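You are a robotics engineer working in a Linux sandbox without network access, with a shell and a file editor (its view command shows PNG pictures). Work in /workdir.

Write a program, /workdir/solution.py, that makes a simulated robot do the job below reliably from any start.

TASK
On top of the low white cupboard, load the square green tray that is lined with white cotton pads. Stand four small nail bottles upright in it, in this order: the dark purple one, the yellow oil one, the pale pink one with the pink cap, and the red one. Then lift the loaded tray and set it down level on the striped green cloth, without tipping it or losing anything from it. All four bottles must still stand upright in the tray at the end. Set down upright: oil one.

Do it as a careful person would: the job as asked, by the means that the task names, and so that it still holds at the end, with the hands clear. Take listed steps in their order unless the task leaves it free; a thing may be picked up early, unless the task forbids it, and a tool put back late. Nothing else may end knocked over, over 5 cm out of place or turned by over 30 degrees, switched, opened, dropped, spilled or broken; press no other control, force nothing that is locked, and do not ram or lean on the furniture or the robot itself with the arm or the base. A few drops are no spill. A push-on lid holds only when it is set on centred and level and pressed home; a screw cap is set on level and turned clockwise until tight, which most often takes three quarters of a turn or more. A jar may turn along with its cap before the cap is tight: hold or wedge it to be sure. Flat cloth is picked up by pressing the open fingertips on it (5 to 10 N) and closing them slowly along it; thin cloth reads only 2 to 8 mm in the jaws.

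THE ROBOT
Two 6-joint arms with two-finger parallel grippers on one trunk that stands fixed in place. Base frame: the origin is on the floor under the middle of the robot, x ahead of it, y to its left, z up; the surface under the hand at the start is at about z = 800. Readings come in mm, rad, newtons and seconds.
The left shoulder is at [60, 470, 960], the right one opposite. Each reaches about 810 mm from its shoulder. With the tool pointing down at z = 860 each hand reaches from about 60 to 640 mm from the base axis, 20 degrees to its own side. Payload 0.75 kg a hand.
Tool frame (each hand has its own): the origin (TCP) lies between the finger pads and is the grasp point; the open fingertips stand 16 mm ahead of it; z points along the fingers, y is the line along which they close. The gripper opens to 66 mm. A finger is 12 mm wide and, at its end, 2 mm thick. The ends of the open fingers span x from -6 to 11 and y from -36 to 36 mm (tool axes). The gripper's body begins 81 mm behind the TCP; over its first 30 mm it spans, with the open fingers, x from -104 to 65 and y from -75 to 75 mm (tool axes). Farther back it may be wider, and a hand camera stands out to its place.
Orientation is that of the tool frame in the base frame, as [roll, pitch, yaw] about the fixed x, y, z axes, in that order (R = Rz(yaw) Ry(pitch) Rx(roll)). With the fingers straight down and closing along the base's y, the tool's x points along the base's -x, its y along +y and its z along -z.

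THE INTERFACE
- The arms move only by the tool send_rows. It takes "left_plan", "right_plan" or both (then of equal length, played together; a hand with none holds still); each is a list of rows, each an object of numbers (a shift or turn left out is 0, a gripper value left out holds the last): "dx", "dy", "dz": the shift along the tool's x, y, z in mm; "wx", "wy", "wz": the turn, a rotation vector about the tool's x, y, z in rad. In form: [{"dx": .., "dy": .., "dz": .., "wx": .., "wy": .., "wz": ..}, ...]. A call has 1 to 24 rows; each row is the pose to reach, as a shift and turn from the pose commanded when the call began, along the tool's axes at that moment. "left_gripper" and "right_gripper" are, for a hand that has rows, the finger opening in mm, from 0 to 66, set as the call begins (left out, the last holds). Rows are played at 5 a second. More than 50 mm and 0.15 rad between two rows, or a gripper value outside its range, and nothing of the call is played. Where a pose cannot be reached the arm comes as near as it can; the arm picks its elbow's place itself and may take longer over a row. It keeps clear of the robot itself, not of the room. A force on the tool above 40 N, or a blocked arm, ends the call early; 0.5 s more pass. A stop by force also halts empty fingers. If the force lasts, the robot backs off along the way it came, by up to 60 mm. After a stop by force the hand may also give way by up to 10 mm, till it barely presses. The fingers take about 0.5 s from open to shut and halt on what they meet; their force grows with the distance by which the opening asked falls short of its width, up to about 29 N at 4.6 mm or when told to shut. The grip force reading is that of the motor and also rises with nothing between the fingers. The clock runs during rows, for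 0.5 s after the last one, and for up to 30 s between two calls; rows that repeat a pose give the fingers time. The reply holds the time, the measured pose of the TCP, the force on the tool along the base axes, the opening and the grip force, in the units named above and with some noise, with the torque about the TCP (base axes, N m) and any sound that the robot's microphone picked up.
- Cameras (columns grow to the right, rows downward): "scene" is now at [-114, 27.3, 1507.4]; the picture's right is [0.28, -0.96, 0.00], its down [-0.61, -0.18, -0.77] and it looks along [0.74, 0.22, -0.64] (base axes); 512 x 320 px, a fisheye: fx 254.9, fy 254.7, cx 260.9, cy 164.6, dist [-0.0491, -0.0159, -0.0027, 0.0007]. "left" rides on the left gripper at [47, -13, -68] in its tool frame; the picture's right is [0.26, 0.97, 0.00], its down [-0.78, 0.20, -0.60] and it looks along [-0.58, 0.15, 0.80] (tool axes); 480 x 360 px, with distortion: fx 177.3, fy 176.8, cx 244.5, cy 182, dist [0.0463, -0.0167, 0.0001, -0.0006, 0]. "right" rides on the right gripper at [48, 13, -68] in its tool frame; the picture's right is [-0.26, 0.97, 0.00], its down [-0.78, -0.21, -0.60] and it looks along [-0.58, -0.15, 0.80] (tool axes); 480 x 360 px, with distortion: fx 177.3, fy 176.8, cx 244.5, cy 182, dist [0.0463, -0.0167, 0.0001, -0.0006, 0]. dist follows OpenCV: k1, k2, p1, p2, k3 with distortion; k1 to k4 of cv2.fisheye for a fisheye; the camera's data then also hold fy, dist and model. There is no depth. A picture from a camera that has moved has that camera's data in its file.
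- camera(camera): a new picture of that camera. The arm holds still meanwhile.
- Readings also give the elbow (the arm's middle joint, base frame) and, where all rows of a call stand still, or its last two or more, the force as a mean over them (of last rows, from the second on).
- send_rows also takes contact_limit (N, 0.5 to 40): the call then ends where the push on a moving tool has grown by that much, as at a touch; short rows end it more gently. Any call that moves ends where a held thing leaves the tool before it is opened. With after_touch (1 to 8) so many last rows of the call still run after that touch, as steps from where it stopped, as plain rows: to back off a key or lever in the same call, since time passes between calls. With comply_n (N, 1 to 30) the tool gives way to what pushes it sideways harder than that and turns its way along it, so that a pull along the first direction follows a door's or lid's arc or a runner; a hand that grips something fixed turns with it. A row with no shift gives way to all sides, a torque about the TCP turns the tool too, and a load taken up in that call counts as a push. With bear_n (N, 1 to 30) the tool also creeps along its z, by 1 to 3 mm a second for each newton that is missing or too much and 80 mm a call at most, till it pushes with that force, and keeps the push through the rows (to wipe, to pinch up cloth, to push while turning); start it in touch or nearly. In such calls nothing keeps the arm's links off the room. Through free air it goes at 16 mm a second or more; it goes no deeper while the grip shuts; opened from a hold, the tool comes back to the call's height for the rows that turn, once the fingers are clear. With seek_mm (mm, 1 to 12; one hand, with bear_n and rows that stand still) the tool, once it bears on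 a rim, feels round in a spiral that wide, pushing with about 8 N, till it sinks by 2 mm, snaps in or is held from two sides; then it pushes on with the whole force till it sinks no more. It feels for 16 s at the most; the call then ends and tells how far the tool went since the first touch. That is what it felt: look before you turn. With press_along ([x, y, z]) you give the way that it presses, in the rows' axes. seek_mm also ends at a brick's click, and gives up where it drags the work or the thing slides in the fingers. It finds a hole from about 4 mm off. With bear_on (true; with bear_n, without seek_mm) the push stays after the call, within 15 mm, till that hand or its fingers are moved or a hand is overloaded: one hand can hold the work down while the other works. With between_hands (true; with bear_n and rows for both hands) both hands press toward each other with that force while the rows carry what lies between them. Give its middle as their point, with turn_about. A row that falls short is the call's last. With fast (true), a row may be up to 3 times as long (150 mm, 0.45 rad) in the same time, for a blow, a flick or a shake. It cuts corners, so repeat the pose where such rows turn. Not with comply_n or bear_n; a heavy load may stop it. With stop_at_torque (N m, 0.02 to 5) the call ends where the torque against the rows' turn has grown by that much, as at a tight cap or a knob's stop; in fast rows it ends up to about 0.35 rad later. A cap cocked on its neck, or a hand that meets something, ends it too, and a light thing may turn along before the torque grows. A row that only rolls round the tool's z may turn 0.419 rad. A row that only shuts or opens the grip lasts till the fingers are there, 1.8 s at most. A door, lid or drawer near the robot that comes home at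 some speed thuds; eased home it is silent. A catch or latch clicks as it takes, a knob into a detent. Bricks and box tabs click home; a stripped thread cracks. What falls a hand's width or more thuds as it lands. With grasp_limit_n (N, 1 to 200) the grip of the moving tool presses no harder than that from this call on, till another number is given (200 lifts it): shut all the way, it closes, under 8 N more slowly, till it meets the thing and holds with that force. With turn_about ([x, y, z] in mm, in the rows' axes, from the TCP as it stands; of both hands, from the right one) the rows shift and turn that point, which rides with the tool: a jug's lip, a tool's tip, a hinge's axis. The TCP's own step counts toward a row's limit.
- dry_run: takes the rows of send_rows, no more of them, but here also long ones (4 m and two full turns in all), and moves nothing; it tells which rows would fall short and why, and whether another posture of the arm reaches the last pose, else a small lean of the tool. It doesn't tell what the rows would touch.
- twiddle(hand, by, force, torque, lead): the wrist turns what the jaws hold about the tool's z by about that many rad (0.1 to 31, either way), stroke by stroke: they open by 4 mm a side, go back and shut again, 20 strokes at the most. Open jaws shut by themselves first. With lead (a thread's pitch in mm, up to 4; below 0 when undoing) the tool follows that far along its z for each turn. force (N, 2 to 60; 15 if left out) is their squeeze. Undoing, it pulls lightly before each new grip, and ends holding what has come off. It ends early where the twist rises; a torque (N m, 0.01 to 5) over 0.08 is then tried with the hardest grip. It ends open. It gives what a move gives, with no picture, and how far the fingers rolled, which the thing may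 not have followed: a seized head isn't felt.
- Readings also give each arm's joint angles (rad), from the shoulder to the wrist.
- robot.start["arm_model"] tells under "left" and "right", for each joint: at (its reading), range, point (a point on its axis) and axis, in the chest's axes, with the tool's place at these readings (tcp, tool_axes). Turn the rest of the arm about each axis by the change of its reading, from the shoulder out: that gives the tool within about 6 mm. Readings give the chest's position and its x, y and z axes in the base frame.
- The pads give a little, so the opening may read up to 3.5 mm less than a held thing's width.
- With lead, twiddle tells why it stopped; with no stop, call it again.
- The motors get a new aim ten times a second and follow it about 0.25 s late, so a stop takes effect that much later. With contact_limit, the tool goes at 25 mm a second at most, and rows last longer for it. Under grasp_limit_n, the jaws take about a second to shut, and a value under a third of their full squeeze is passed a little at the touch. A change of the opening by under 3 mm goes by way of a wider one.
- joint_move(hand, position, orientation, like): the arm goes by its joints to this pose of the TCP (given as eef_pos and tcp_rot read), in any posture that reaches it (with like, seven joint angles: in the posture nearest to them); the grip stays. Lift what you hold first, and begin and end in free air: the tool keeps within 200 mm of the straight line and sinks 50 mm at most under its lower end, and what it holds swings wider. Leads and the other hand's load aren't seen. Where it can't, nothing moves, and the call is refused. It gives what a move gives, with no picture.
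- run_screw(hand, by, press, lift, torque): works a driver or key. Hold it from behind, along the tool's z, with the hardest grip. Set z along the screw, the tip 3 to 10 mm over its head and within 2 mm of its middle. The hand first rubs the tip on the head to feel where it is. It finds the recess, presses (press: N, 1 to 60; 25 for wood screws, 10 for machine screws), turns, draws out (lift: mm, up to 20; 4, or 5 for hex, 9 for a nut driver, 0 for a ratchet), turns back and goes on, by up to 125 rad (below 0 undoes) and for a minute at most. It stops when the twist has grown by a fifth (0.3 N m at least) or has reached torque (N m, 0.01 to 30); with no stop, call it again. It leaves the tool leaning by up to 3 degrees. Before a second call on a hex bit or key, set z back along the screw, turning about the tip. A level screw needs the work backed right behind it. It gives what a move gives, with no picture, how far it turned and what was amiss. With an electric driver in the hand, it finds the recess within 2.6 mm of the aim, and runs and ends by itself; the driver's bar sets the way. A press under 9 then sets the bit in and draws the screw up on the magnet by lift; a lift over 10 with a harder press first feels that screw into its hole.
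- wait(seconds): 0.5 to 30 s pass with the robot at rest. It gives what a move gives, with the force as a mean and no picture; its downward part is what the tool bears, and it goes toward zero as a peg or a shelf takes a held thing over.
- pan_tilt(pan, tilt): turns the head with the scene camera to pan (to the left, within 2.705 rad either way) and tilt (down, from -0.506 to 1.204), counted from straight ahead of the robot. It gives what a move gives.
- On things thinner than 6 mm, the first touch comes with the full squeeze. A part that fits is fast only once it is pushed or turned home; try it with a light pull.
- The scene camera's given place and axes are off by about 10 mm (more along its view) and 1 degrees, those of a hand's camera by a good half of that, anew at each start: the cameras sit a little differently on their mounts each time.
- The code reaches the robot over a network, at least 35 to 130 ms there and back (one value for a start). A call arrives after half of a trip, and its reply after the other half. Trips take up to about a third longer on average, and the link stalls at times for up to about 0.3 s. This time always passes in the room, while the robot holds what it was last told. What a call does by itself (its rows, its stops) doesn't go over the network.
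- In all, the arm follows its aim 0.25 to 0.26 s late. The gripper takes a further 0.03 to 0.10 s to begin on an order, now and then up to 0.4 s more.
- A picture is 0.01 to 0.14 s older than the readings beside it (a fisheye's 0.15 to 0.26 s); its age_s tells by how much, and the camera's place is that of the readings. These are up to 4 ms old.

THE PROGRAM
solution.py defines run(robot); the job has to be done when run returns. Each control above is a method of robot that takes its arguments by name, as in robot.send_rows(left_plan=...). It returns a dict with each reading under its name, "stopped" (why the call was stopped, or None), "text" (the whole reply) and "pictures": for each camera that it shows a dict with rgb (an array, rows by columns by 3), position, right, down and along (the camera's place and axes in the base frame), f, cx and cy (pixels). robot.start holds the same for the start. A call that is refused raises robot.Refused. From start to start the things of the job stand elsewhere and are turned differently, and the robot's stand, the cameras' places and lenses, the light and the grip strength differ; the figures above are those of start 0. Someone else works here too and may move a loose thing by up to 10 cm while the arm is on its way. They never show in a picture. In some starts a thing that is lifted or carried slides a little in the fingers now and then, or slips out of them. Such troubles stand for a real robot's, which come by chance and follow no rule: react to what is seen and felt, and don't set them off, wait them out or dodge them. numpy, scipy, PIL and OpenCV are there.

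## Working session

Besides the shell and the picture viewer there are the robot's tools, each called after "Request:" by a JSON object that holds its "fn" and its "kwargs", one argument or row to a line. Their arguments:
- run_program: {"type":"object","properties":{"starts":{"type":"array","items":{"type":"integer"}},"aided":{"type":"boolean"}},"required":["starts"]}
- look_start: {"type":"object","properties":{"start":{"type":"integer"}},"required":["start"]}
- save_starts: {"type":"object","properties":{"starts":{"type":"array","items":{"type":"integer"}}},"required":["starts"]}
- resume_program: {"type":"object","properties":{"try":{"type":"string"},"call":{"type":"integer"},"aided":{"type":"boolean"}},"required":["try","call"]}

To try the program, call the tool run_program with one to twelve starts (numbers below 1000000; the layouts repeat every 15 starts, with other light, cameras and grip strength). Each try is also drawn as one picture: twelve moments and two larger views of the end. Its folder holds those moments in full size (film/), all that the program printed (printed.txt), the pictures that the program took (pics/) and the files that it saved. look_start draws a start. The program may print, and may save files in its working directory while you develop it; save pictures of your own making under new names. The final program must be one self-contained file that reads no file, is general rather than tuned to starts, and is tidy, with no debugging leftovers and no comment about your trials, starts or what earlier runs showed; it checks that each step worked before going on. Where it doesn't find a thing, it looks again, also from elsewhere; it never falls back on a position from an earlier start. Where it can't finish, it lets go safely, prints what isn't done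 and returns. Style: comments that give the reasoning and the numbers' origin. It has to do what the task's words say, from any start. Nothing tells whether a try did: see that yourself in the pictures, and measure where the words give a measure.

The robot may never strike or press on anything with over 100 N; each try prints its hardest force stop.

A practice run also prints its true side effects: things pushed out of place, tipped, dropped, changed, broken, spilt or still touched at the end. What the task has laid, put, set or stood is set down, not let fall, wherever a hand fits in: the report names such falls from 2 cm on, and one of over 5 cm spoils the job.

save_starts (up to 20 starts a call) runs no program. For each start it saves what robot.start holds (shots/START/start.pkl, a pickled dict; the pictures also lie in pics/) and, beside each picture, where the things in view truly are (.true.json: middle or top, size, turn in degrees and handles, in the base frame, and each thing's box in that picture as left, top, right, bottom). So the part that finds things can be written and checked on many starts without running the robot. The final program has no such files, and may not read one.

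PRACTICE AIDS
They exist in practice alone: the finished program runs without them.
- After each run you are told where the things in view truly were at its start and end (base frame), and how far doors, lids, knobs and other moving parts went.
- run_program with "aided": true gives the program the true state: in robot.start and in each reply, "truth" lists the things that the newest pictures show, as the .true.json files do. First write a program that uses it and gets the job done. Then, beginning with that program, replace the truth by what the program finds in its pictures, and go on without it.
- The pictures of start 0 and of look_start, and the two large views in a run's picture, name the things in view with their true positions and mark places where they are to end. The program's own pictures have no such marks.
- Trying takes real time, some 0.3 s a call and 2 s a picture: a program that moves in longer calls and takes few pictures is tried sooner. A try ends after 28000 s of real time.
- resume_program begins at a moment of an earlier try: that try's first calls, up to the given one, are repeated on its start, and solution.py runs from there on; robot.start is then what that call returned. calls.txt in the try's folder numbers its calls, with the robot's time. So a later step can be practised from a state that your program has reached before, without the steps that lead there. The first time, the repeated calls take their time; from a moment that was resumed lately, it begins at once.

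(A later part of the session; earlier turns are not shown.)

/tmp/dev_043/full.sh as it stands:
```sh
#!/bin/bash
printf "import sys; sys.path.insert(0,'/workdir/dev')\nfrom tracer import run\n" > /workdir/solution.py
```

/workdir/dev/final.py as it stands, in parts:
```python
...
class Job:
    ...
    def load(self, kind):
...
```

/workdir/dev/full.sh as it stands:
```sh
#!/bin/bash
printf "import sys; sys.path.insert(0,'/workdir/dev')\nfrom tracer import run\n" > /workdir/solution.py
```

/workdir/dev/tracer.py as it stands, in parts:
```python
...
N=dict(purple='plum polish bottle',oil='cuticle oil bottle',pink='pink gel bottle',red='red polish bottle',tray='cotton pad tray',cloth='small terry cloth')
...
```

View /workdir/runs/048_start43043/film.png

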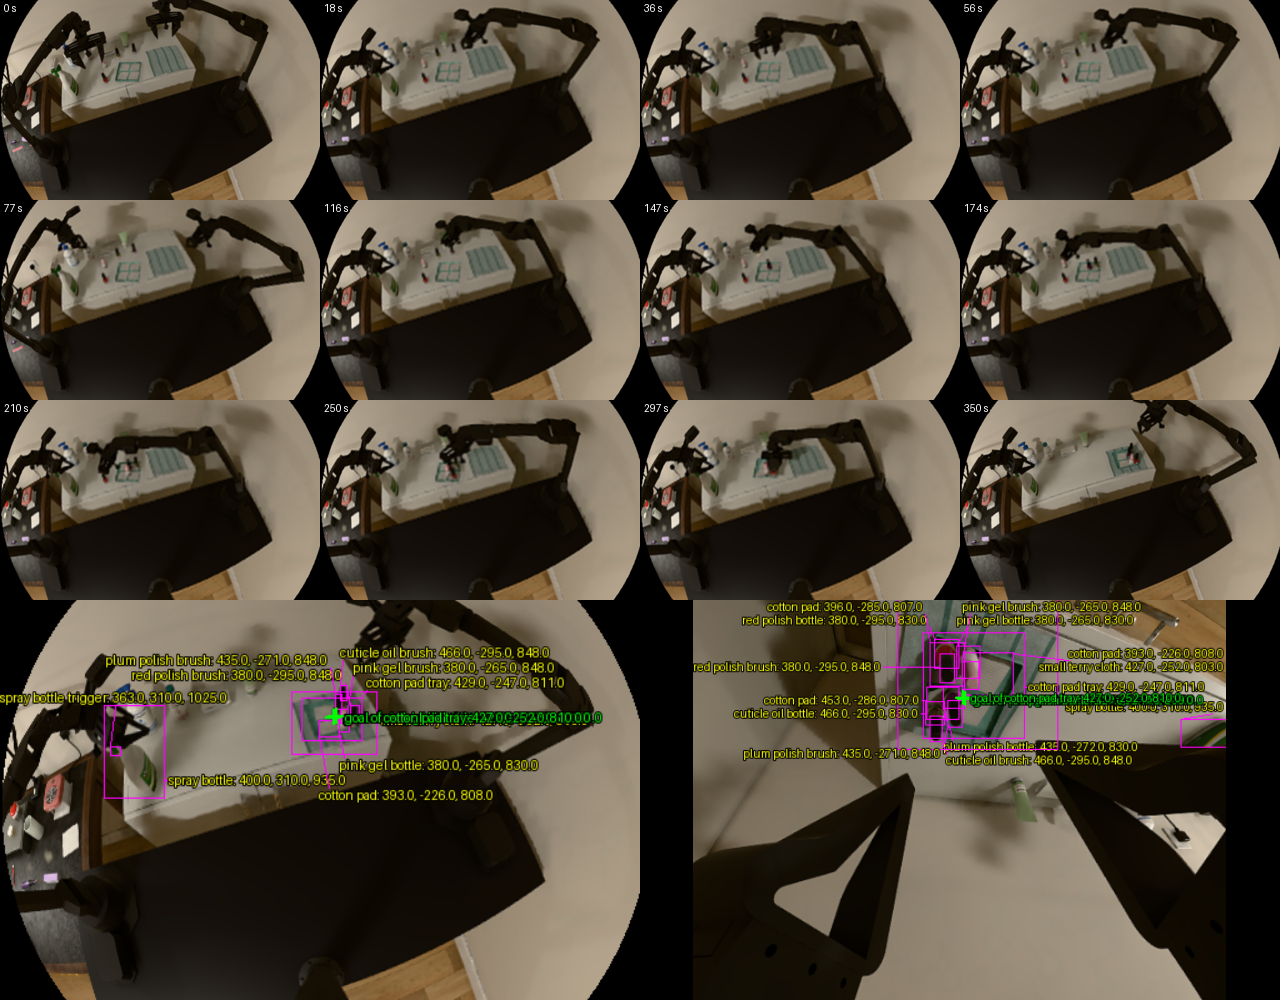

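```bash
cd /workdir; ls runs/048_start43043/pics | grep png | tail -24 | tr '\n' ' '; echo; ls runs/048_start36036/pics | grep png | tr '\n' ' '; cat mont.py; tail -45 runs/048_start43043/calls.txt | tr '\n' ';'
```

```text
117_right.png 118_left.png 127_right.png 128_left.png 133_right.png 136_right.png 138_right.png 140_right.png 144_right.png 145_left.png 154_right.png 155_left.png 160_right.png 161_left.png 164_right.png 166_right.png 168_right.png 176_right.png 177_left.png 188_right.png 204_left.png 209_right.png 211_right.png 213_right.png 
000_left.png 000_right.png 000_scene.png 005_right.png 007_right.png 010_left.png 012_left.png 013_left.png 016_right.png 018_right.png 021_right.png 025_right.png 029_right.png 033_right.png 034_right.png 037_right.png 039_right.png 042_right.png 044_right.png 047_left.png 051_left.png 054_left.png 058_right.png 060_right.png 065_right.png 066_left.png 073_right.png 074_left.png 081_right.png 083_right.png 086_right.png 089_right.png 090_left.png 099_right.png 100_left.png 106_right.png 108_right.png 111_right.png 113_right.png 116_right.png 117_left.png 124_right.png 125_left.png 130_right.png 133_right.png 135_right.png 137_right.png 139_right.png 142_right.png 143_left.png 152_right.png 153_left.png 158_right.png 159_left.png 161_right.png 164_right.png 166_right.png 173_right.png 174_left.png 183_right.png 198_left.png 201_right.png 203_right.png 205_right.png 208_right.png 210_right.png 212_right.png 214_right.png 217_right.png 219_right.png 221_right.png 223_right.png 226_right.png 228_right.png 231_right.png 234_right.png 236_right.png 238_right.png 239_left.png 241_right.png 243_right.png 245_right.png 248_right.png 250_right.png 252_right.png 254_right.png 256_right.png 259_right.png 261_right.png 263_right.png 265_right.png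 267_right.png 271_right.png 272_left.png 274_right.png 276_right.png 278_right.png 280_right.png 282_right.png 285_right.png 287_right.png 289_right.png 291_right.png 293_right.png 296_right.png 298_right.png 300_right.png 303_right.png 305_right.png 308_right.png 310_right.png 311_left.png 313_right.png 315_right.png 317_right.png 319_right.png 321_right.png 323_right.png 326_right.png 328_right.png 330_right.png 332_right.png 334_right.png 336_right.png 339_right.png 342_right.png 344_right.png 346_right.png 348_right.png import cv2,numpy as np,sys
def mont(files,out,cols=3,scale=1.0,gamma=1.0):
    ims=[cv2.imread(f) for f in files]
    ims=[cv2.resize(i,None,fx=scale,fy=scale,interpolation=cv2.INTER_CUBIC) for i in ims]
    h=max(i.shape[0] for i in ims);w=max(i.shape[1] for i in ims)
    rows=(len(ims)+cols-1)//cols
    M=np.zeros((rows*h,cols*w,3),np.uint8)
    for k,i in enumerate(ims):
        i=(255*(i/255.)**gamma).astype(np.uint8)
        cv2.putText(i,files[k][-30:],(3,12),0,0.4,(0,255,255),1)
        M[k//cols*h:k//cols*h+i.shape[0],k%cols*w:k%cols*w+i.shape[1]]=i
    cv2.imwrite(out,M)
if __name__=='__main__':
    mont(sys.argv[5:],sys.argv[1],int(sys.argv[2]),float(sys.argv[3]),float(sys.argv[4]))
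136 249.9 s camera;137 254.1 s send_rows;138 254.1 s camera;139 258.5 s send_rows;140 258.6 s camera;141 264.8 s send_rows;142 268.1 s send_rows;143 269.8 s send_rows;144 271.5 s send_rows;145 274.2 s send_rows;146 275.8 s send_rows;147 275.8 s camera;148 275.9 s camera;149 278.7 s send_rows;150 280.2 s send_rows;151 281.9 s send_rows;152 283.5 s send_rows;153 285.8 s send_rows;154 287.0 s send_rows;155 289.5 s send_rows;156 291.7 s send_rows;157 293.4 s send_rows;158 293.5 s camera;159 297.3 s send_rows;160 300.6 s send_rows;161 304.1 s send_rows;162 307.4 s send_rows;163 310.8 s send_rows;164 313.9 s send_rows;165 316.3 s send_rows;166 318.2 s send_rows;167 320.4 s send_rows;168 322.1 s send_rows;169 324.4 s send_rows;170 328.6 s send_rows;171 330.3 s send_rows;172 330.4 s camera;173 335.8 s send_rows;174 341.1 s send_rows;175 342.1 s send_rows;176 342.1 s camera;177 346.3 s send_rows;178 346.3 s camera;179 349.7 s send_rows;180 349.8 s camera;
```

```bash
cd /workdir/runs/048_start43043/pics; python3 /workdir/mont.py /workdir/view/a.png 3 1 0.7 160_right.png 161_left.png 164_right.png 166_right.png 168_right.png 176_right.png 177_left.png 188_right.png 204_left.png 209_right.png 211_right.png 213_right.png; cd ../../048_start36036/pics;  python3 /workdir/mont.py /workdir/view/b.png 3 1 0.7 183_right.png 198_left.png 201_right.png 203_right.png 205_right.png 208_right.png 210_right.png 212_right.png 214_right.png
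```

```text
(no output)
```

View /workdir/view/a.png

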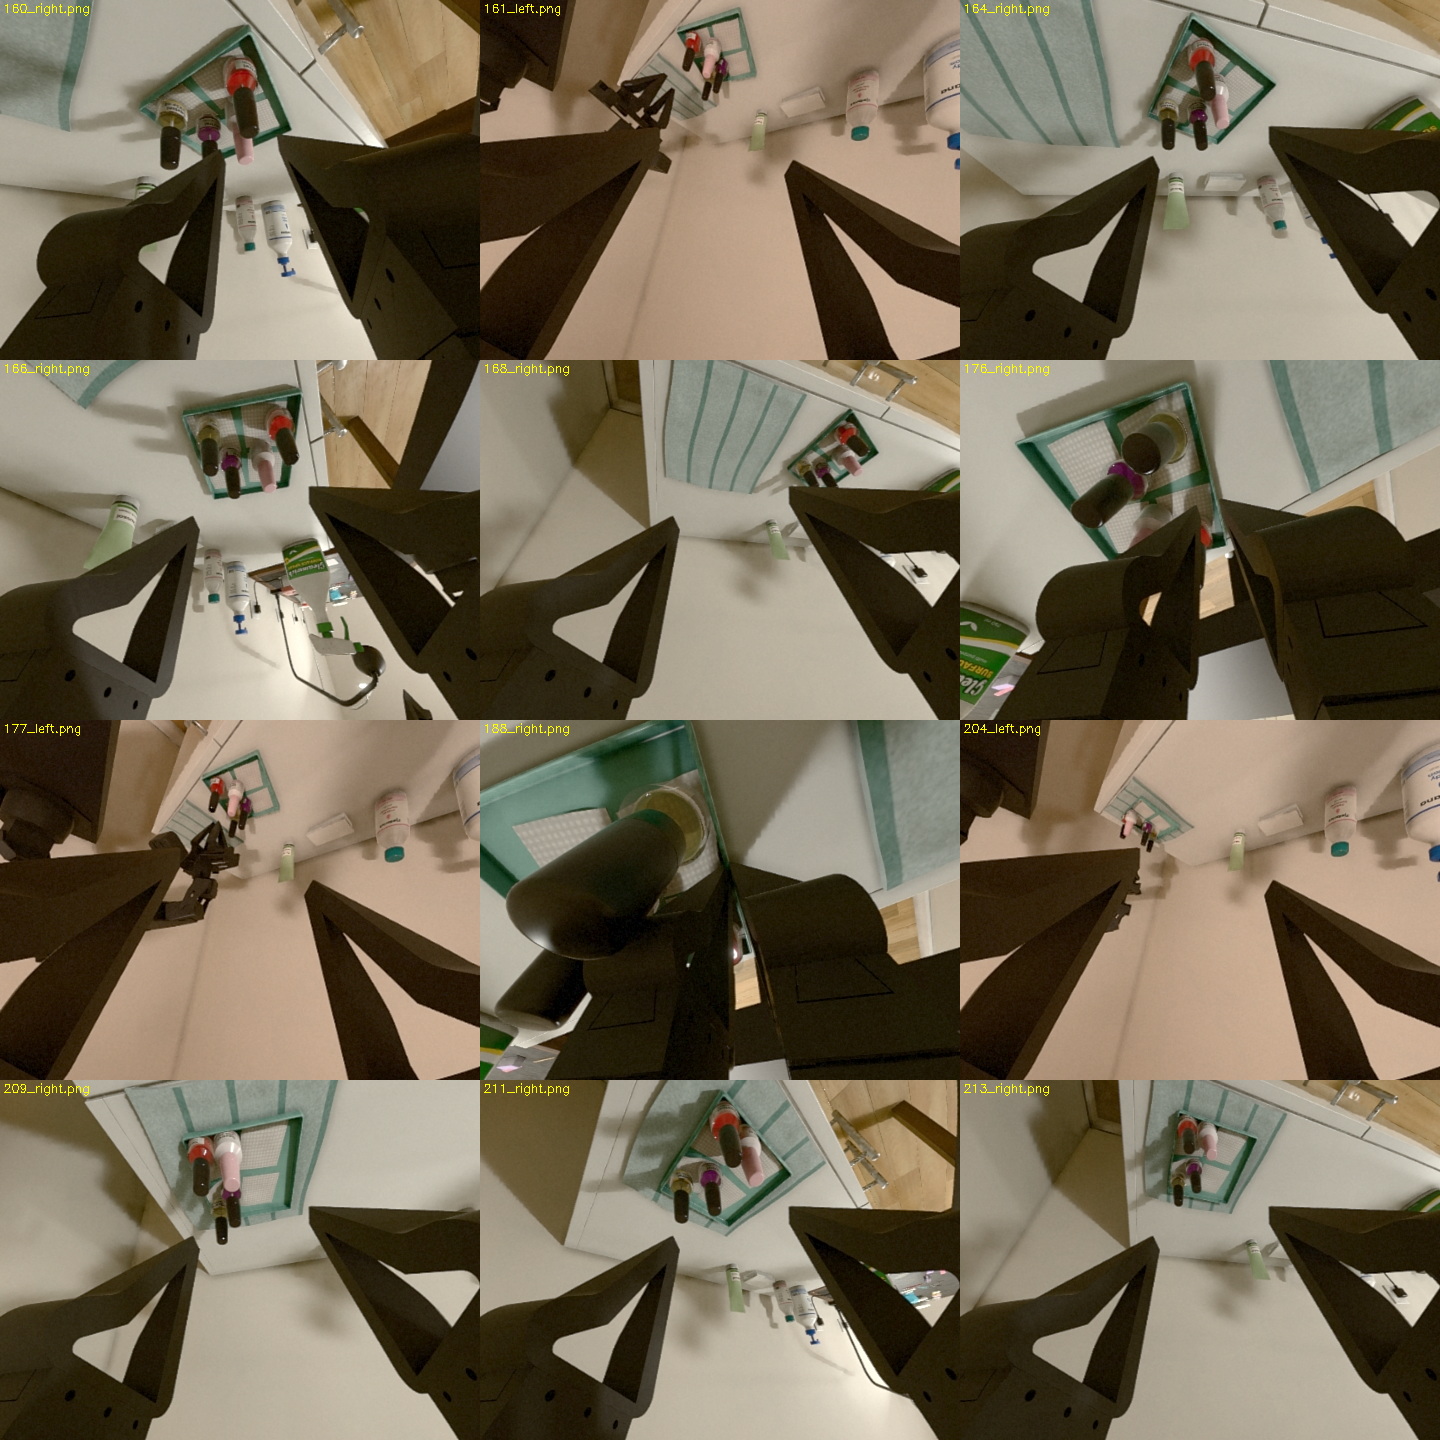

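View /workdir/view/b.png

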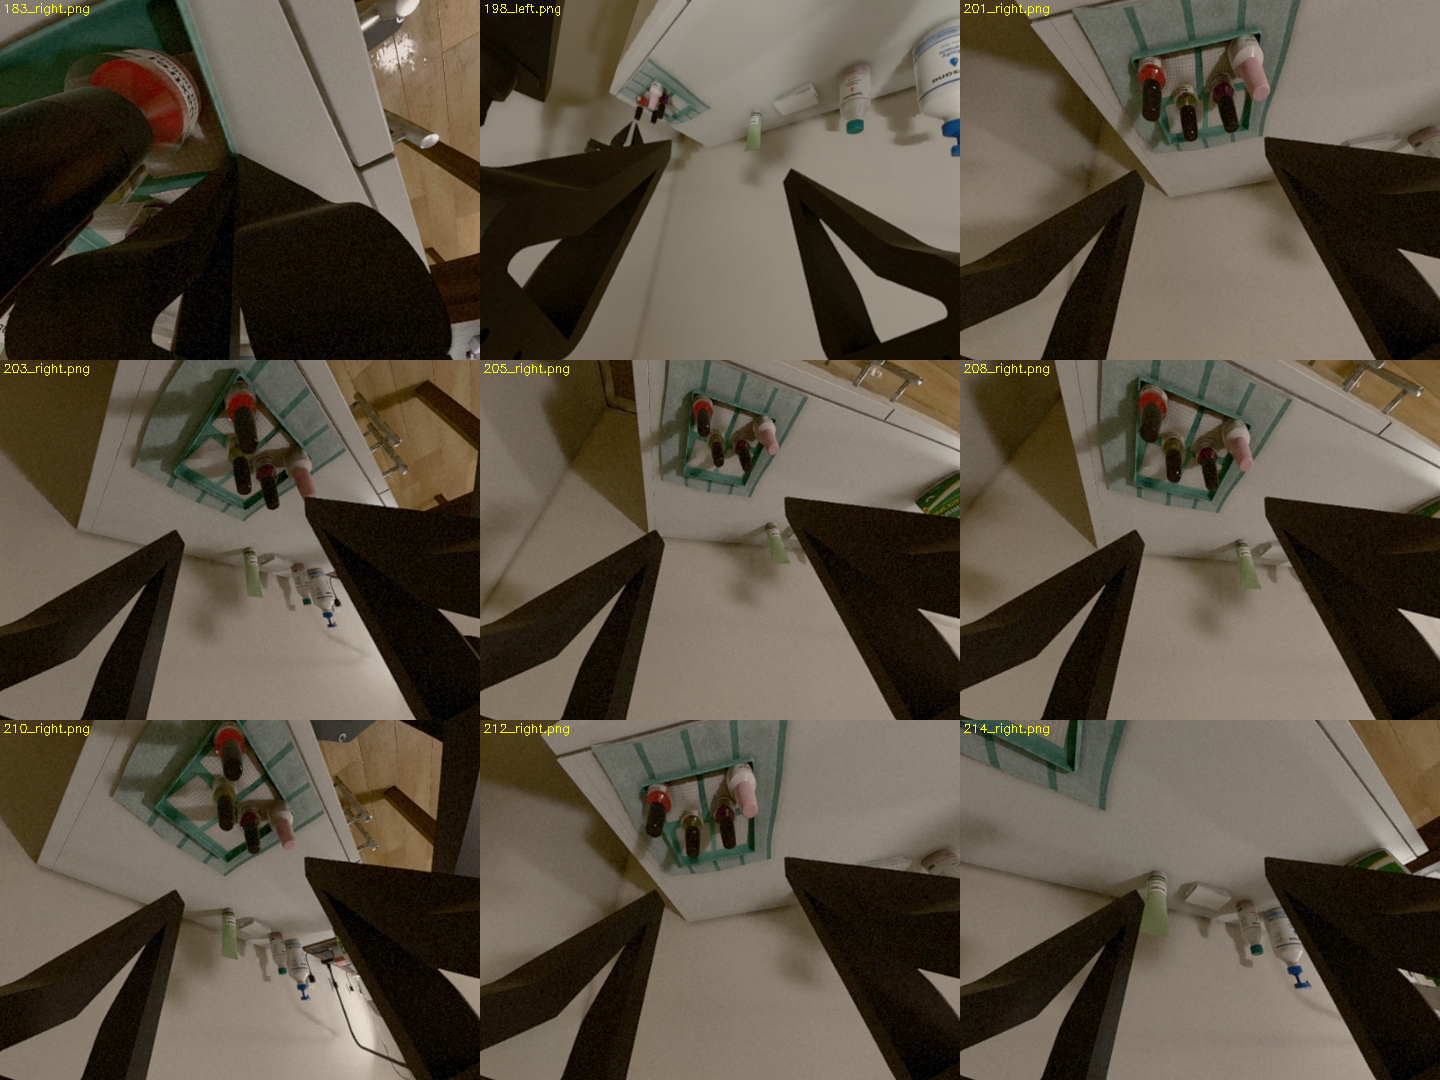

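```bash
cd /workdir/dev; ./full.sh; cat > an62.py <<'E'
"""per call in the tray phase: tray pose and the bottles in its frame"""
import pickle,sys,numpy as np,re
from tracer import N
np.set_printoptions(precision=1,suppress=True,linewidth=220)
run=sys.argv[1];st,L=pickle.load(open(f'/workdir/runs/{run}/log.pkl','rb'))
tr=open(f'/workdir/runs/{run}/trace.txt').read()
a=int(sys.argv[2]) if len(sys.argv)>2 else int(re.search(r'(\d+) \S+ take_wall',tr)[1])-10
b=int(sys.argv[3]) if len(sys.argv)>3 else len(L)
for i,(n,args,r) in enumerate(L):
    if not a<=i+1<=b or n!='send_rows' or 'right_plan' not in args:continue
    t=r.get('truth');T={x['name']:x for x in (t['things'] if isinstance(t,dict) else t or [])}
    x=T.get(N['tray'])
    s='%d %.1fs tcp %s w %.1f F %.0f f %s'%(i+1,r['clock'],np.array(r['right_eef_pos']),r['right_grip_width'],r['right_finger_force'],np.round(r['right_force']).astype(int))
    if x:
        y=np.radians(x['yaw']);R=np.array([[np.cos(y),-np.sin(y),0],[np.sin(y),np.cos(y),0],[0,0,1]]);c=np.array(x['centre'])
        s+=' tray %s yaw %s tilt %s | '%(c,x['yaw'],x.get('tilt'))+' '.join('%s %s/%s'%(k[:2],np.round((np.array(T[N[k]]['centre'])-c)@R).astype(int).tolist(),T[N[k]].get('tilt')) for k in('purple','oil','pink','red') if N[k] in T)
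    print(s)
E
```

```text
(no output)
```

Request:
{"fn": "run_program", "kwargs": {
  "starts": [43043,36036],
  "aided": true
}}

```text
start 43043: the program ran to its end; ended at 341 s after 176 calls; force stops 0; side effects: none; picture: runs/049_start43043/film.png
truly, at the start (base frame, mm): plum polish bottle middle [545.0, -90.0, 823.0], turned -90.0 degrees; pad tray top [408.0, -24.0, 804.0], turned -110.0 degrees; cuticle oil bottle middle [545.0, 10.0, 823.0], turned -90.0 degrees; pink gel bottle middle [500.0, 100.0, 823.0], turned -90.0 degrees; red polish bottle middle [390.0, 110.0, 823.0], turned -90.0 degrees; cotton pad tray middle [408.0, -24.0, 806.0], turned -110.0 degrees; small terry cloth middle [427.0, -252.0, 803.0], its own corners [[328.0, -148.0, 803.0], [322.0, -346.0, 803.0], [521.0, -352.0, 803.0], [527.0, -155.0, 803.0]], 100% lying open; spray bottle trigger middle [363.0, 310.0, 1025.0], turned to -0.0 degrees (shut 0.0, open 20.0); red polish brush middle [390.0, 110.0, 841.0], turned -90.0 degrees; plum polish brush middle [545.0, -90.0, 841.0], turned -90.0 degrees; cotton pad middle [429.0, -67.0, 802.0], its own corners [[411.0, -33.0, 802.0], [399.0, -82.0, 802.0], [447.0, -101.0, 802.0], [458.0, -51.0, 802.0]], 100% lying open; cotton pad middle [372.0, -46.0, 802.0], its own corners [[358.0, -11.0, 802.0], [341.0, -58.0, 802.0], [386.0, -82.0, 802.0], [403.0, -34.0, 802.0]], 100% lying open; spray bottle middle [400.0, 310.0, 935.0], turned 0.0 degrees; cotton pad middle [393.0, 10.0, 802.0], its own corners [[381.0, 46.0, 802.0], [361.0, 0.0, 802.0], [405.0, -26.0, 802.0], [424.0, 20.0, 802.0]], 100% lying open; pink gel brush middle [500.0, 100.0, 841.0], turned -90.0 degrees; cotton pad middle [450.0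, -11.0, 802.0], its own corners [[434.0, 24.0, 802.0], [419.0, -24.0, 802.0], [465.0, -45.0, 802.0], [480.0, 3.0, 802.0]], 100% lying open
truly, at the end (base frame, mm): plum polish bottle middle [447.0, -252.0, 830.0], turned -60.0 degrees; pad tray top [426.0, -245.0, 809.0], turned -90.0 degrees; cuticle oil bottle middle [467.0, -283.0, 830.0], turned -53.0 degrees; pink gel bottle middle [407.0, -249.0, 830.0], turned -88.0 degrees; red polish bottle middle [382.0, -293.0, 830.0], turned -78.0 degrees; cotton pad tray middle [426.0, -245.0, 811.0], turned -90.0 degrees; small terry cloth middle [427.0, -252.0, 803.0], its own corners [[328.0, -148.0, 803.0], [322.0, -346.0, 803.0], [521.0, -352.0, 803.0], [527.0, -155.0, 803.0]], 100% lying open; spray bottle trigger middle [363.0, 310.0, 1025.0], turned to -0.0 degrees (shut 0.0, open 20.0); red polish brush middle [382.0, -293.0, 848.0], turned -78.0 degrees; pink gel brush middle [407.0, -249.0, 848.0], turned -88.0 degrees; plum polish brush middle [447.0, -252.0, 848.0], turned -60.0 degrees; cuticle oil brush middle [467.0, -283.0, 848.0], turned -53.0 degrees; spray bottle middle [400.0, 310.0, 935.0], turned 0.0 degrees; cotton pad middle [401.0, -282.0, 807.0], its own corners [[374.0, -256.0, 807.0], [379.0, -305.0, 807.0], [427.0, -307.0, 807.0], [424.0, -259.0, 807.0]], 100% lying open; cotton pad middle [401.0, -223.0, 807.0], its own corners [[376.0, -194.0, 807.0], [375.0, -244.0, 807.0], [425.0, -253.0, 807.0], [426.0, -202.0, 807.0]], 100% lying open; cotton pad middle [461.0, -279.0, 807.0], its own corners [[432.0, -253.0, 807.0], [439.0, -303.0, 807.0], [489.0, -304.0, 807.0], [483.0, -254.0, 807.0]], 100% lying open
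truly, parts that move: spray bottle trigger turns from 0 (shut) to 20 (open) degrees: -0 at the start, -0 to -0 on the way, -0 at the end; body lotion pump bottle pump slides from 0 (shut) to 13 (open) mm: -0 at the start, -0 to -0 on the way, -0 at the end
The four bottles stand in the tray, and the tray stands on the cloth.

start 36036: the program ran to its end; ended at 1392 s after 607 calls; force stops 0; side effects: none; picture: runs/049_start36036/film.png
truly, at the start (base frame, mm): plum polish bottle middle [545.0, -90.0, 823.0], turned -90.0 degrees; pad tray top [431.0, -58.0, 804.0], turned 68.0 degrees; cuticle oil bottle middle [545.0, 10.0, 823.0], turned -90.0 degrees; pink gel bottle middle [500.0, 100.0, 823.0], turned -90.0 degrees; red polish bottle middle [390.0, 110.0, 823.0], turned -90.0 degrees; cotton pad tray middle [431.0, -58.0, 806.0], turned 68.0 degrees; small terry cloth middle [427.0, -252.0, 803.0], its own corners [[328.0, -148.0, 803.0], [322.0, -346.0, 803.0], [521.0, -352.0, 803.0], [527.0, -155.0, 803.0]], 100% lying open; red polish brush middle [390.0, 110.0, 841.0], turned -90.0 degrees; spray bottle trigger middle [364.0, 305.0, 1025.0], turned to -0.0 degrees (shut 0.0, open 20.0); pink gel brush middle [500.0, 100.0, 841.0], turned -90.0 degrees; cotton pad middle [389.0, -70.0, 802.0], its own corners [[404.0, -106.0, 802.0], [420.0, -58.0, 802.0], [374.0, -35.0, 802.0], [359.0, -83.0, 802.0]], 100% lying open; cotton pad middle [411.0, -15.0, 802.0], its own corners [[428.0, -49.0, 802.0], [441.0, 0.0, 802.0], [394.0, 20.0, 802.0], [381.0, -29.0, 802.0]], 100% lying open; cotton pad middle [445.0, -92.0, 802.0], its own corners [[457.0, -129.0, 802.0], [477.0, -83.0, 802.0], [434.0, -56.0, 802.0], [414.0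, -102.0, 802.0]], 100% lying open; spray bottle middle [401.0, 307.0, 935.0], turned 3.0 degrees; plum polish brush middle [545.0, -90.0, 841.0], turned -90.0 degrees; cotton pad middle [467.0, -37.0, 802.0], its own corners [[481.0, -73.0, 802.0], [499.0, -25.0, 802.0], [454.0, -1.0, 802.0], [436.0, -48.0, 802.0]], 100% lying open
truly, at the end (base frame, mm): plum polish bottle middle [421.0, -222.0, 830.0], turned -9.0 degrees; pad tray top [429.0, -242.0, 809.0], turned 89.0 degrees; cuticle oil bottle middle [419.0, -268.0, 830.0], turned -34.0 degrees; pink gel bottle middle [381.0, -193.0, 830.0], turned -125.0 degrees; red polish bottle middle [381.0, -289.0, 830.0], turned -31.0 degrees; cotton pad tray middle [429.0, -242.0, 811.0], turned 89.0 degrees; small terry cloth middle [428.0, -251.0, 803.0], its own corners [[331.0, -145.0, 803.0], [322.0, -342.0, 803.0], [520.0, -352.0, 803.0], [529.0, -155.0, 803.0]], 100% lying open; red polish brush middle [381.0, -289.0, 848.0], turned -31.0 degrees; cuticle oil brush middle [419.0, -268.0, 848.0], turned -34.0 degrees; plum polish brush middle [421.0, -222.0, 848.0], turned -9.0 degrees; pink gel brush middle [381.0, -193.0, 848.0], turned -125.0 degrees; cotton pad middle [391.0, -272.0, 807.0], its own corners [[417.0, -301.0, 807.0], [415.0, -250.0, 807.0], [367.0, -244.0, 807.0], [366.0, -294.0, 807.0]], 100% lying open; spray bottle middle [401.0, 307.0, 935.0], turned 3.0 degrees; cotton pad middle [398.0, -214.0, 807.0], its own corners [[423.0, -243.0, 807.0], [423.0, -193.0, 807.0], [374.0, -185.0, 807.0], [372.0, -235.0, 807.0]], 100% lying open; cotton pad middle [449.0, -278.0, 807.0], its own corners [[475.0, -306.0, 807.0], [473.0, -256.0, 807.0], [423.0, -251.0, 807.0], [425.0, -301.0, 807.0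]], 100% lying open; cotton pad middle [451.0, -220.0, 807.0], its own corners [[472.0, -252.0, 807.0], [479.0, -202.0, 807.0], [431.0, -190.0, 807.0], [424.0, -238.0, 805.0]], 100% lying open
truly, parts that move: spray bottle trigger turns from 0 (shut) to 20 (open) degrees: -0 at the start, -0 to -0 on the way, -0 at the end; body lotion pump bottle pump slides from 0 (shut) to 13 (open) mm: -0 at the start, -0 to -0 on the way, -0 at the end
A step failed: the right arm was stopped: stopped in row 16 (right hand): the held thing left the tool; the commanded pose is now the measured one.
A step failed: the fingers missed the pink bottle.
The four bottles stand in the tray, and the tray stands on the cloth.
```

```bash
cd /workdir/dev; cp final_048.py ../solution.py; python3 an62.py 049_start43043 | cut -c1-230; echo; grep -v -E "in_hand|see_tray" ../runs/049_start36036/trace.txt | cut -c1-250
```

```text
144 271.2s tcp [384.  -84.2 878.2] w 13.0 F 0 f [-2 -2 -3] tray [408. -24. 806.] yaw -110.0 tilt 0 | pu [7, 22, 19]/0 oi [39, 41, 19]/0 pi [1, -19, 19]/0 re [39, -42, 19]/0
147 274.1s tcp [384.5 -84.6 838.8] w 13.0 F 0 f [-2 -4 -2] tray [408. -24. 806.] yaw -110.0 tilt 0 | pu [7, 22, 19]/0 oi [39, 41, 19]/0 pi [1, -19, 19]/0 re [39, -42, 19]/0
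148 275.7s tcp [383.5 -84.9 836.7] w 13.0 F 0 f [ 0  1 -2] tray [408. -24. 806.] yaw -110.0 tilt 0 | pu [7, 22, 19]/0 oi [39, 41, 19]/0 pi [1, -19, 19]/0 re [39, -42, 19]/0
149 278.1s tcp [384.6 -83.9 823.7] w 13.0 F 0 f [ 2  3 -3] tray [408. -24. 806.] yaw -110.0 tilt 0 | pu [7, 22, 19]/0 oi [39, 41, 19]/0 pi [1, -19, 19]/0 re [39, -42, 19]/0
150 279.4s tcp [384.7 -84.  823.3] w 5.9 F 0 f [ 5  5 -2] tray [408. -24. 806.] yaw -110.0 tilt 0 | pu [7, 22, 19]/0 oi [39, 41, 19]/0 pi [1, -19, 19]/0 re [39, -42, 19]/0
151 281.6s tcp [385.  -83.5 818.8] w 5.9 F 0 f [-2 -2 -1] tray [408. -24. 806.] yaw -110.0 tilt 0 | pu [7, 22, 19]/0 oi [39, 41, 19]/0 pi [1, -19, 19]/0 re [39, -42, 19]/0
152 283.9s tcp [385.4 -83.4 818.7] w 5.9 F 0 f [-1 -2  1] tray [408. -23. 806.] yaw -110.0 tilt 0 | pu [7, 22, 19]/0 oi [40, 41, 19]/0 pi [2, -18, 19]/0 re [40, -42, 19]/0
153 285.6s tcp [385.8 -83.1 818.9] w 0.4 F 31 f [7 8 2] tray [409. -21. 806.] yaw -110.0 tilt 0 | pu [7, 22, 19]/0 oi [37, 41, 19]/0 pi [3, -18, 19]/0 re [38, -41, 19]/0
155 289.5s tcp [385.5 -83.4 853.9] w 0.4 F 31 f [ 2  2 -3] tray [409. -22. 841.] yaw -110.0 tilt 0 | pu [7, 22, 19]/0 oi [36, 41, 19]/0 pi [3, -18, 19]/0 re [40, -42, 19]/0
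156 292.9s tcp [ 394.3 -142.4  854.4] w 0.4 F 31 f [ 4  5 -4] tray [413. -79. 843.] yaw -105.0 tilt 1 | pu [7, 20, 19]/1 oi [38, 40, 18]/1 pi [4, -19, 19]/1 re [43, -42, 18]/1
157 296.2s tcp [ 404.9 -199.7  855.7] w 0.4 F 31 f [ 0  0 -5] tray [ 418. -135.  844.] yaw -100.0 tilt 2 | pu [7, 22, 19]/1 oi [37, 41, 19]/1 pi [4, -19, 20]/2 re [47, -43, 19]/2
158 299.6s tcp [ 415.  -256.6  856.4] w 0.4 F 31 f [ 0  2 -4] tray [ 422. -191.  845.] yaw -95.0 tilt 2 | pu [8, 22, 19]/2 oi [38, 41, 18]/1 pi [5, -19, 19]/2 re [49, -43, 18]/2
159 303.1s tcp [ 425.9 -312.7  856.2] w 0.4 F 31 f [ 1  0 -4] tray [ 428. -247.  845.] yaw -90.0 tilt 2 | pu [8, 21, 19]/1 oi [38, 41, 18]/1 pi [5, -19, 20]/2 re [50, -44, 18]/2
160 305.9s tcp [ 425.6 -311.1  833.8] w 0.4 F 32 f [ 9  4 -3] tray [ 428. -246.  823.] yaw -90.0 tilt 2 | pu [7, 21, 19]/1 oi [37, 40, 18]/1 pi [4, -19, 19]/2 re [49, -45, 18]/2
161 308.2s tcp [ 425.4 -310.9  823.6] w 0.4 F 31 f [ 1  0 -2] tray [ 427. -245.  813.] yaw -90.0 tilt 2 | pu [8, 21, 19]/2 oi [38, 41, 18]/1 pi [5, -19, 19]/2 re [50, -45, 18]/2
162 309.8s tcp [ 425.6 -310.8  823.9] w 4.6 F 0 f [-3 -1 -2] tray [ 426. -245.  811.] yaw -90.0 tilt 0 | pu [7, 21, 19]/0 oi [38, 41, 19]/0 pi [4, -19, 19]/0 re [48, -44, 19]/1
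163 311.9s tcp [ 425.4 -309.5  830.4] w 4.8 F 0 f [-1 -1 -2] tray [ 426. -245.  811.] yaw -90.0 tilt 0 | pu [7, 21, 19]/0 oi [38, 41, 19]/0 pi [4, -19, 19]/0 re [48, -44, 19]/1
164 313.2s tcp [ 425.5 -309.4  830.6] w 9.5 F 0 f [ 0  0 -3] tray [ 426. -245.  811.] yaw -90.0 tilt 0 | pu [7, 21, 19]/0 oi [38, 41, 19]/0 pi [4, -19, 19]/0 re [48, -44, 19]/1
165 315.6s tcp [ 425.7 -308.4  849.2] w 9.5 F 0 f [-3  0 -3] tray [ 426. -245.  811.] yaw -90.0 tilt 0 | pu [7, 21, 19]/0 oi [38, 41, 19]/0 pi [4, -19, 19]/0 re [48, -44, 19]/1
166 319.7s tcp [ 426.  -308.5  933.7] w 9.5 F 0 f [-4 -1 -5] tray [ 426. -245.  811.] yaw -90.0 tilt 0 | pu [7, 21, 19]/0 oi [38, 41, 19]/0 pi [4, -19, 19]/0 re [48, -44, 19]/1
169 327.1s tcp [ 387.1 -279.2  959.9] w 66.0 F 0 f [15  7  2] tray [ 426. -245.  811.] yaw -90.0 tilt 0 | pu [7, 21, 19]/0 oi [38, 41, 19]/0 pi [4, -19, 19]/0 re [48, -44, 19]/1
170 332.5s tcp [ 345.  -254.9  983.7] w 66.0 F 0 f [9 9 1] tray [ 426. -245.  811.] yaw -90.0 tilt 0 | pu [7, 21, 19]/0 oi [38, 41, 19]/0 pi [4, -19, 19]/0 re [48, -44, 19]/1
171 333.4s tcp [ 345.1 -254.6  983.8] w 66.0 F 0 f [4 5 2] tray [ 426. -245.  811.] yaw -90.0 tilt 0 | pu [7, 21, 19]/0 oi [38, 41, 19]/0 pi [4, -19, 19]/0 re [48, -44, 19]/1
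173 337.6s tcp [ 382.2 -313.5  984.4] w 66.0 F 0 f [3 0 1] tray [ 426. -245.  811.] yaw -90.0 tilt 0 | pu [7, 21, 19]/0 oi [38, 41, 19]/0 pi [4, -19, 19]/0 re [48, -44, 19]/1
175 340.9s tcp [ 342.1 -300.6 1085.5] w 66.0 F 0 f [ 2  1 -1] tray [ 426. -245.  811.] yaw -90.0 tilt 0 | pu [7, 21, 19]/0 oi [38, 41, 19]/0 pi [4, -19, 19]/0 re [48, -44, 19]/1

43 79s get_ready z 800.0 tray (-8.6,-3.7,0.0) cloth (-7.0,-6.0,0.0) (-7.1,-3.7,-2.3) (-5.9,-2.9,-2.4) (-6.5,-2.0,-3.2) (-7.6,-1.2,-2.8) (1.8,0.3,0.1,-5.7,2.0,3.1)
50 110s pick purple tool (20.6,0.0,57.3) err (-10.9,-5.7,-0.9) tilt 0.6 true (545.0,-89.0,800.0) tilt 1 yaw -90.0 w 18.3
65 134s load purple in tray (21.3,5.8,1.2) err (-8.6,-5.6,-0.8) true (433.0,-35.0,802.0) tilt 0 yaw -78.0 tray (-9.0,-4.5,0.0) true (431.0,-58.0,800.0) tilt 0 yaw 68.0
70 142s pick oil tool (29.1,0.0,55.1) err (-8.0,-3.7,-3.8) tilt 0.2 true (545.0,10.0,801.0) tilt 1 yaw -90.0 w 18.3
86 170s load oil in tray (-22.9,6.7,1.1) err (-9.0,-5.6,-0.9) true (416.0,-75.0,802.0) tilt 0 yaw -86.0 tray (-9.4,-3.7,0.0) true (431.0,-58.0,800.0) tilt 0 yaw 68.0
91 179s pick pink tool (39.5,-0.0,48.0) err (-9.7,-3.9,-2.0) tilt 0.3 true (500.0,100.0,800.0) tilt 0 yaw -90.0 w 18.3
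108 212s load pink in tray (40.9,38.1,1.8) err (-9.8,-4.1,-0.2) true (413.0,-6.0,802.0) tilt 0 yaw -149.0 tray (-7.3,-4.0,0.0) true (431.0,-58.0,800.0) tilt 0 yaw 68.0
115 224s pick red tool (26.4,0.0,56.7) err (-9.0,-5.4,-1.2) tilt 1.1 true (391.0,110.0,801.0) tilt 0 yaw -90.0 w 18.3
130 251s load red in tray (-41.1,40.0,1.2) err (-9.3,-4.9,-0.8) true (379.0,-80.0,802.0) tilt 0 yaw -100.0 tray (-9.0,-3.1,0.0) true (431.0,-58.0,800.0) tilt 0 yaw 68.0
137 263s survey tray (-8.6,-3.8,0.0) cloth (-7.0,-6.0,0.0) (-7.8,-4.2,-2.3) (-8.8,-5.2,-1.4) (-8.0,-5.5,-1.3) (-9.0,-4.4,-1.7) 4 [] [] true (431.0,-58.0,800.0) tilt 0 yaw 68.0
153 292s take_wall tip (364.0,-41.5,2.7) 0.3 30.7 true (433.0,-59.0,801.0) tilt 1 yaw 68.0
154 carry_tray MISHAP the right arm was stopped: stopped in row 16 (right hand): the held thing left the tool; the commanded pose is now the measured one
155 300s free_hand
190 385s survey tray (-8.4,-4.5,0.0) cloth (-7.0,-3.0,0.0) (-30.4,3.5,17.6) (-30.1,5.2,20.7) (-30.1,13.5,29.3) (-29.1,6.4,16.3) 0 ['purple', 'oil', 'pink', 'red'] [] true (433.0,-61.0,800.0) tilt 0 yaw 71.0
195 402s take_fallen oil tool (63.1,0.0,23.4) err (-20.5,13.4,21.8) tilt 90.6 true (452.0,-78.0,798.0) tilt 90 yaw -134.0 w 16.5
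211 452s move_fallen oil True (408.2,-258.7,817.4) (-84.7,53.2,-0.8) true (417.0,-254.0,796.0) tilt 93 yaw 55.0
218 472s take_fallen oil tool (54.0,0.0,47.3) err (11.7,-13.8,21.3) tilt 90.5 true (418.0,-254.0,796.0) tilt 93 yaw 54.0 w 16.5
232 512s move_fallen oil True (536.0,27.3,819.1) (1.1,0.7,100.0) true (543.0,30.0,800.0) tilt 0 yaw -54.0
232 512s free_hand
259 576s survey tray (-9.2,-4.0,0.0) cloth (-7.0,-3.0,0.0) (-30.9,-1.4,15.1) (-6.5,-2.1,-2.7) (67.3,-25.1,16.8) (-26.2,10.4,21.5) 0 ['purple', 'pink', 'red'] [] true (442.0,-41.0,800.0) tilt 0 yaw 66.0
273 take_fallen MISHAP the fingers missed the pink bottle
274 621s free_hand
314 718s survey tray (-8.3,-4.0,0.0) cloth (-7.0,-3.0,0.0) (-31.5,-0.0,14.1) (-6.1,-2.3,-2.7) (-33.4,10.4,23.1) (-27.4,9.3,20.5) 0 ['purple', 'pink', 'red'] [] true (452.0,-32.0,800.0) tilt 0 yaw 57.0
321 736s take_fallen red tool (21.9,-0.0,12.6) err (-26.9,8.9,20.4) tilt 89.7 true (410.0,-61.0,794.0) tilt 92 yaw -126.0 w 29.0
336 782s move_fallen red True (407.6,-259.6,816.9) (-83.8,54.6,-0.0) true (416.0,-255.0,796.0) tilt 93 yaw 53.0
344 804s take_fallen red tool (53.1,0.0,47.4) err (10.6,-15.7,21.1) tilt 90.1 true (417.0,-255.0,796.0) tilt 93 yaw 54.0 w 16.5
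357 840s move_fallen red True (392.5,97.8,818.6) (0.5,0.6,100.0) true (400.0,100.0,800.0) tilt 0 yaw -40.0
357 840s free_hand
364 852s survey tray (-8.3,-4.2,-1.0) cloth (-7.0,-3.0,0.0) (-29.4,3.6,14.7) (-6.1,-2.2,-2.9) (-33.5,8.6,22.2) (-8.4,-1.9,-3.7) 0 ['purple', 'pink'] [] true (454.0,-32.0,801.0) tilt 0 yaw 55.0
372 875s take_fallen purple tool (-61.5,0.0,4.4) err (-31.4,7.0,18.9) tilt 85.5 true (498.0,-30.0,796.0) tilt 86 yaw -98.0 w 16.5
398 946s move_fallen purple True (408.7,-250.3,816.5) (-87.0,49.2,-2.8) true (417.0,-246.0,795.0) tilt 93 yaw 57.0
406 970s take_fallen purple tool (53.8,0.0,46.1) err (11.6,-15.1,21.6) tilt 91.6 true (417.0,-246.0,796.0) tilt 93 yaw 59.0 w 16.5
421 1010s move_fallen purple True (538.0,-117.9,820.3) (-0.2,-0.3,100.0) true (545.0,-114.0,800.0) tilt 0 yaw -51.0
421 1010s free_hand
428 1022s survey tray (-8.3,-4.3,-1.0) cloth (-8.0,-1.0,0.0) (-6.6,-4.4,-2.8) (-5.9,-2.1,-3.0) (-29.7,7.5,20.8) (-8.7,-2.3,-3.8) 0 ['pink'] [] true (454.0,-32.0,801.0) tilt 1 yaw 55.0
436 1043s take_fallen pink tool (-55.1,0.0,13.1) err (-28.0,8.1,24.0) tilt 90.2 true (487.0,3.0,794.0) tilt 92 yaw -117.0 w 16.8
451 1088s move_fallen pink True (407.4,-261.0,819.1) (-85.8,51.1,-5.0) true (417.0,-255.0,796.0) tilt 93 yaw 61.0
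460 1112s take_fallen pink tool (46.0,0.0,54.8) err (11.7,-13.6,24.0) tilt 92.8 true (417.0,-254.0,796.0) tilt 93 yaw 59.0 w 16.2
472 1144s move_fallen pink True (488.9,99.0,818.8) (1.4,2.9,99.9) true (496.0,102.0,800.0) tilt 0 yaw -89.0
477 1153s pick purple tool (21.3,0.0,56.6) err (-10.3,-5.1,-1.2) tilt 0.7 true (545.0,-114.0,800.0) tilt 0 yaw -51.0 w 18.3
492 1178s load purple in tray (22.0,5.9,1.5) err (-9.0,-5.0,-1.5) true (462.0,-10.0,803.0) tilt 0 yaw -38.0 tray (-9.5,-4.5,-1.0) true (455.0,-32.0,801.0) tilt 0 yaw 56.0
499 1188s pick oil tool (31.5,-0.0,51.8) err (-9.2,-3.9,-2.0) tilt 0.4 true (543.0,30.0,800.0) tilt 0 yaw -54.0 w 18.0
514 1214s load oil in tray (-22.3,5.5,1.0) err (-8.9,-5.3,-2.0) true (437.0,-47.0,803.0) tilt 0 yaw -63.0 tray (-8.9,-4.8,0.0) true (454.0,-32.0,800.0) tilt 0 yaw 56.0
521 1224s pick pink tool (39.3,0.0,46.0) err (-12.7,-9.3,-1.1) tilt 1.9 true (495.0,102.0,800.0) tilt 1 yaw -89.0 w 18.0
536 1254s load pink in tray (43.2,36.8,1.8) err (-9.9,-3.8,-0.2) true (450.0,24.0,802.0) tilt 0 yaw -149.0 tray (-7.3,-4.1,0.0) true (454.0,-32.0,800.0) tilt 0 yaw 56.0
544 1268s pick red tool (29.7,0.0,56.3) err (-9.5,-6.6,-1.3) tilt 1.2 true (400.0,100.0,801.0) tilt 0 yaw -40.0 w 18.3
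558 1292s load red in tray (-39.1,38.8,1.5) err (-9.5,-5.2,-0.5) true (401.0,-42.0,802.0) tilt 0 yaw -63.0 tray (-8.5,-4.1,0.0) true (454.0,-32.0,800.0) tilt 0 yaw 56.0
565 1303s survey tray (-8.2,-4.2,0.0) cloth (-8.0,-4.0,0.0) (-6.5,-3.7,-3.2) (-9.6,-4.3,-2.4) (-8.6,-5.7,-1.9) (-8.7,-4.6,-2.0) 4 [] [] true (454.0,-32.0,800.0) tilt 0 yaw 56.0
585 1339s take_wall tip (391.8,-3.5,4.0) 0.3 30.9 true (457.0,-29.0,801.0) tilt 1 yaw 55.0
586 1343s check_pinch tip (392.5,-3.2,39.4) 0.3 30.6 true (457.0,-30.0,836.0) tilt 0 yaw 55.0 [0, 0, 1, 1] sag 0
587 1346s check_pinch tip (380.3,-66.2,38.1) 0.3 31.6 true (449.0,-83.0,836.0) tilt 1 yaw 63.0 [1, 1, 2, 2] sag 0
588 1350s check_pinch tip (371.0,-129.7,37.5) 0.3 31.4 true (442.0,-137.0,835.0) tilt 1 yaw 72.0 [1, 1, 2, 2] sag 0
589 1353s check_pinch tip (362.8,-192.9,39.3) 0.3 30.9 true (435.0,-191.0,836.0) tilt 1 yaw 81.0 [1, 1, 2, 2] sag 0
590 1357s check_pinch tip (355.7,-256.8,38.9) 0.3 30.8 true (428.0,-245.0,836.0) tilt 1 yaw 89.0 [1, 1, 2, 2] sag 0
607 1392s survey tray (-8.9,-5.4,0.0) cloth (-5.0,-1.0,0.0) (-8.5,-4.2,-1.9) (-8.8,-4.6,-1.9) (-9.0,-6.0,-2.0) (31.7,62.9,-2.1) 4 [] [] true (429.0,-242.0,805.0) tilt 0 yaw 89.0
RESULT [] False
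STOP 154 stopped in row 16 (right hand): the held thing left the tool; the commanded pose is now the measured one
```

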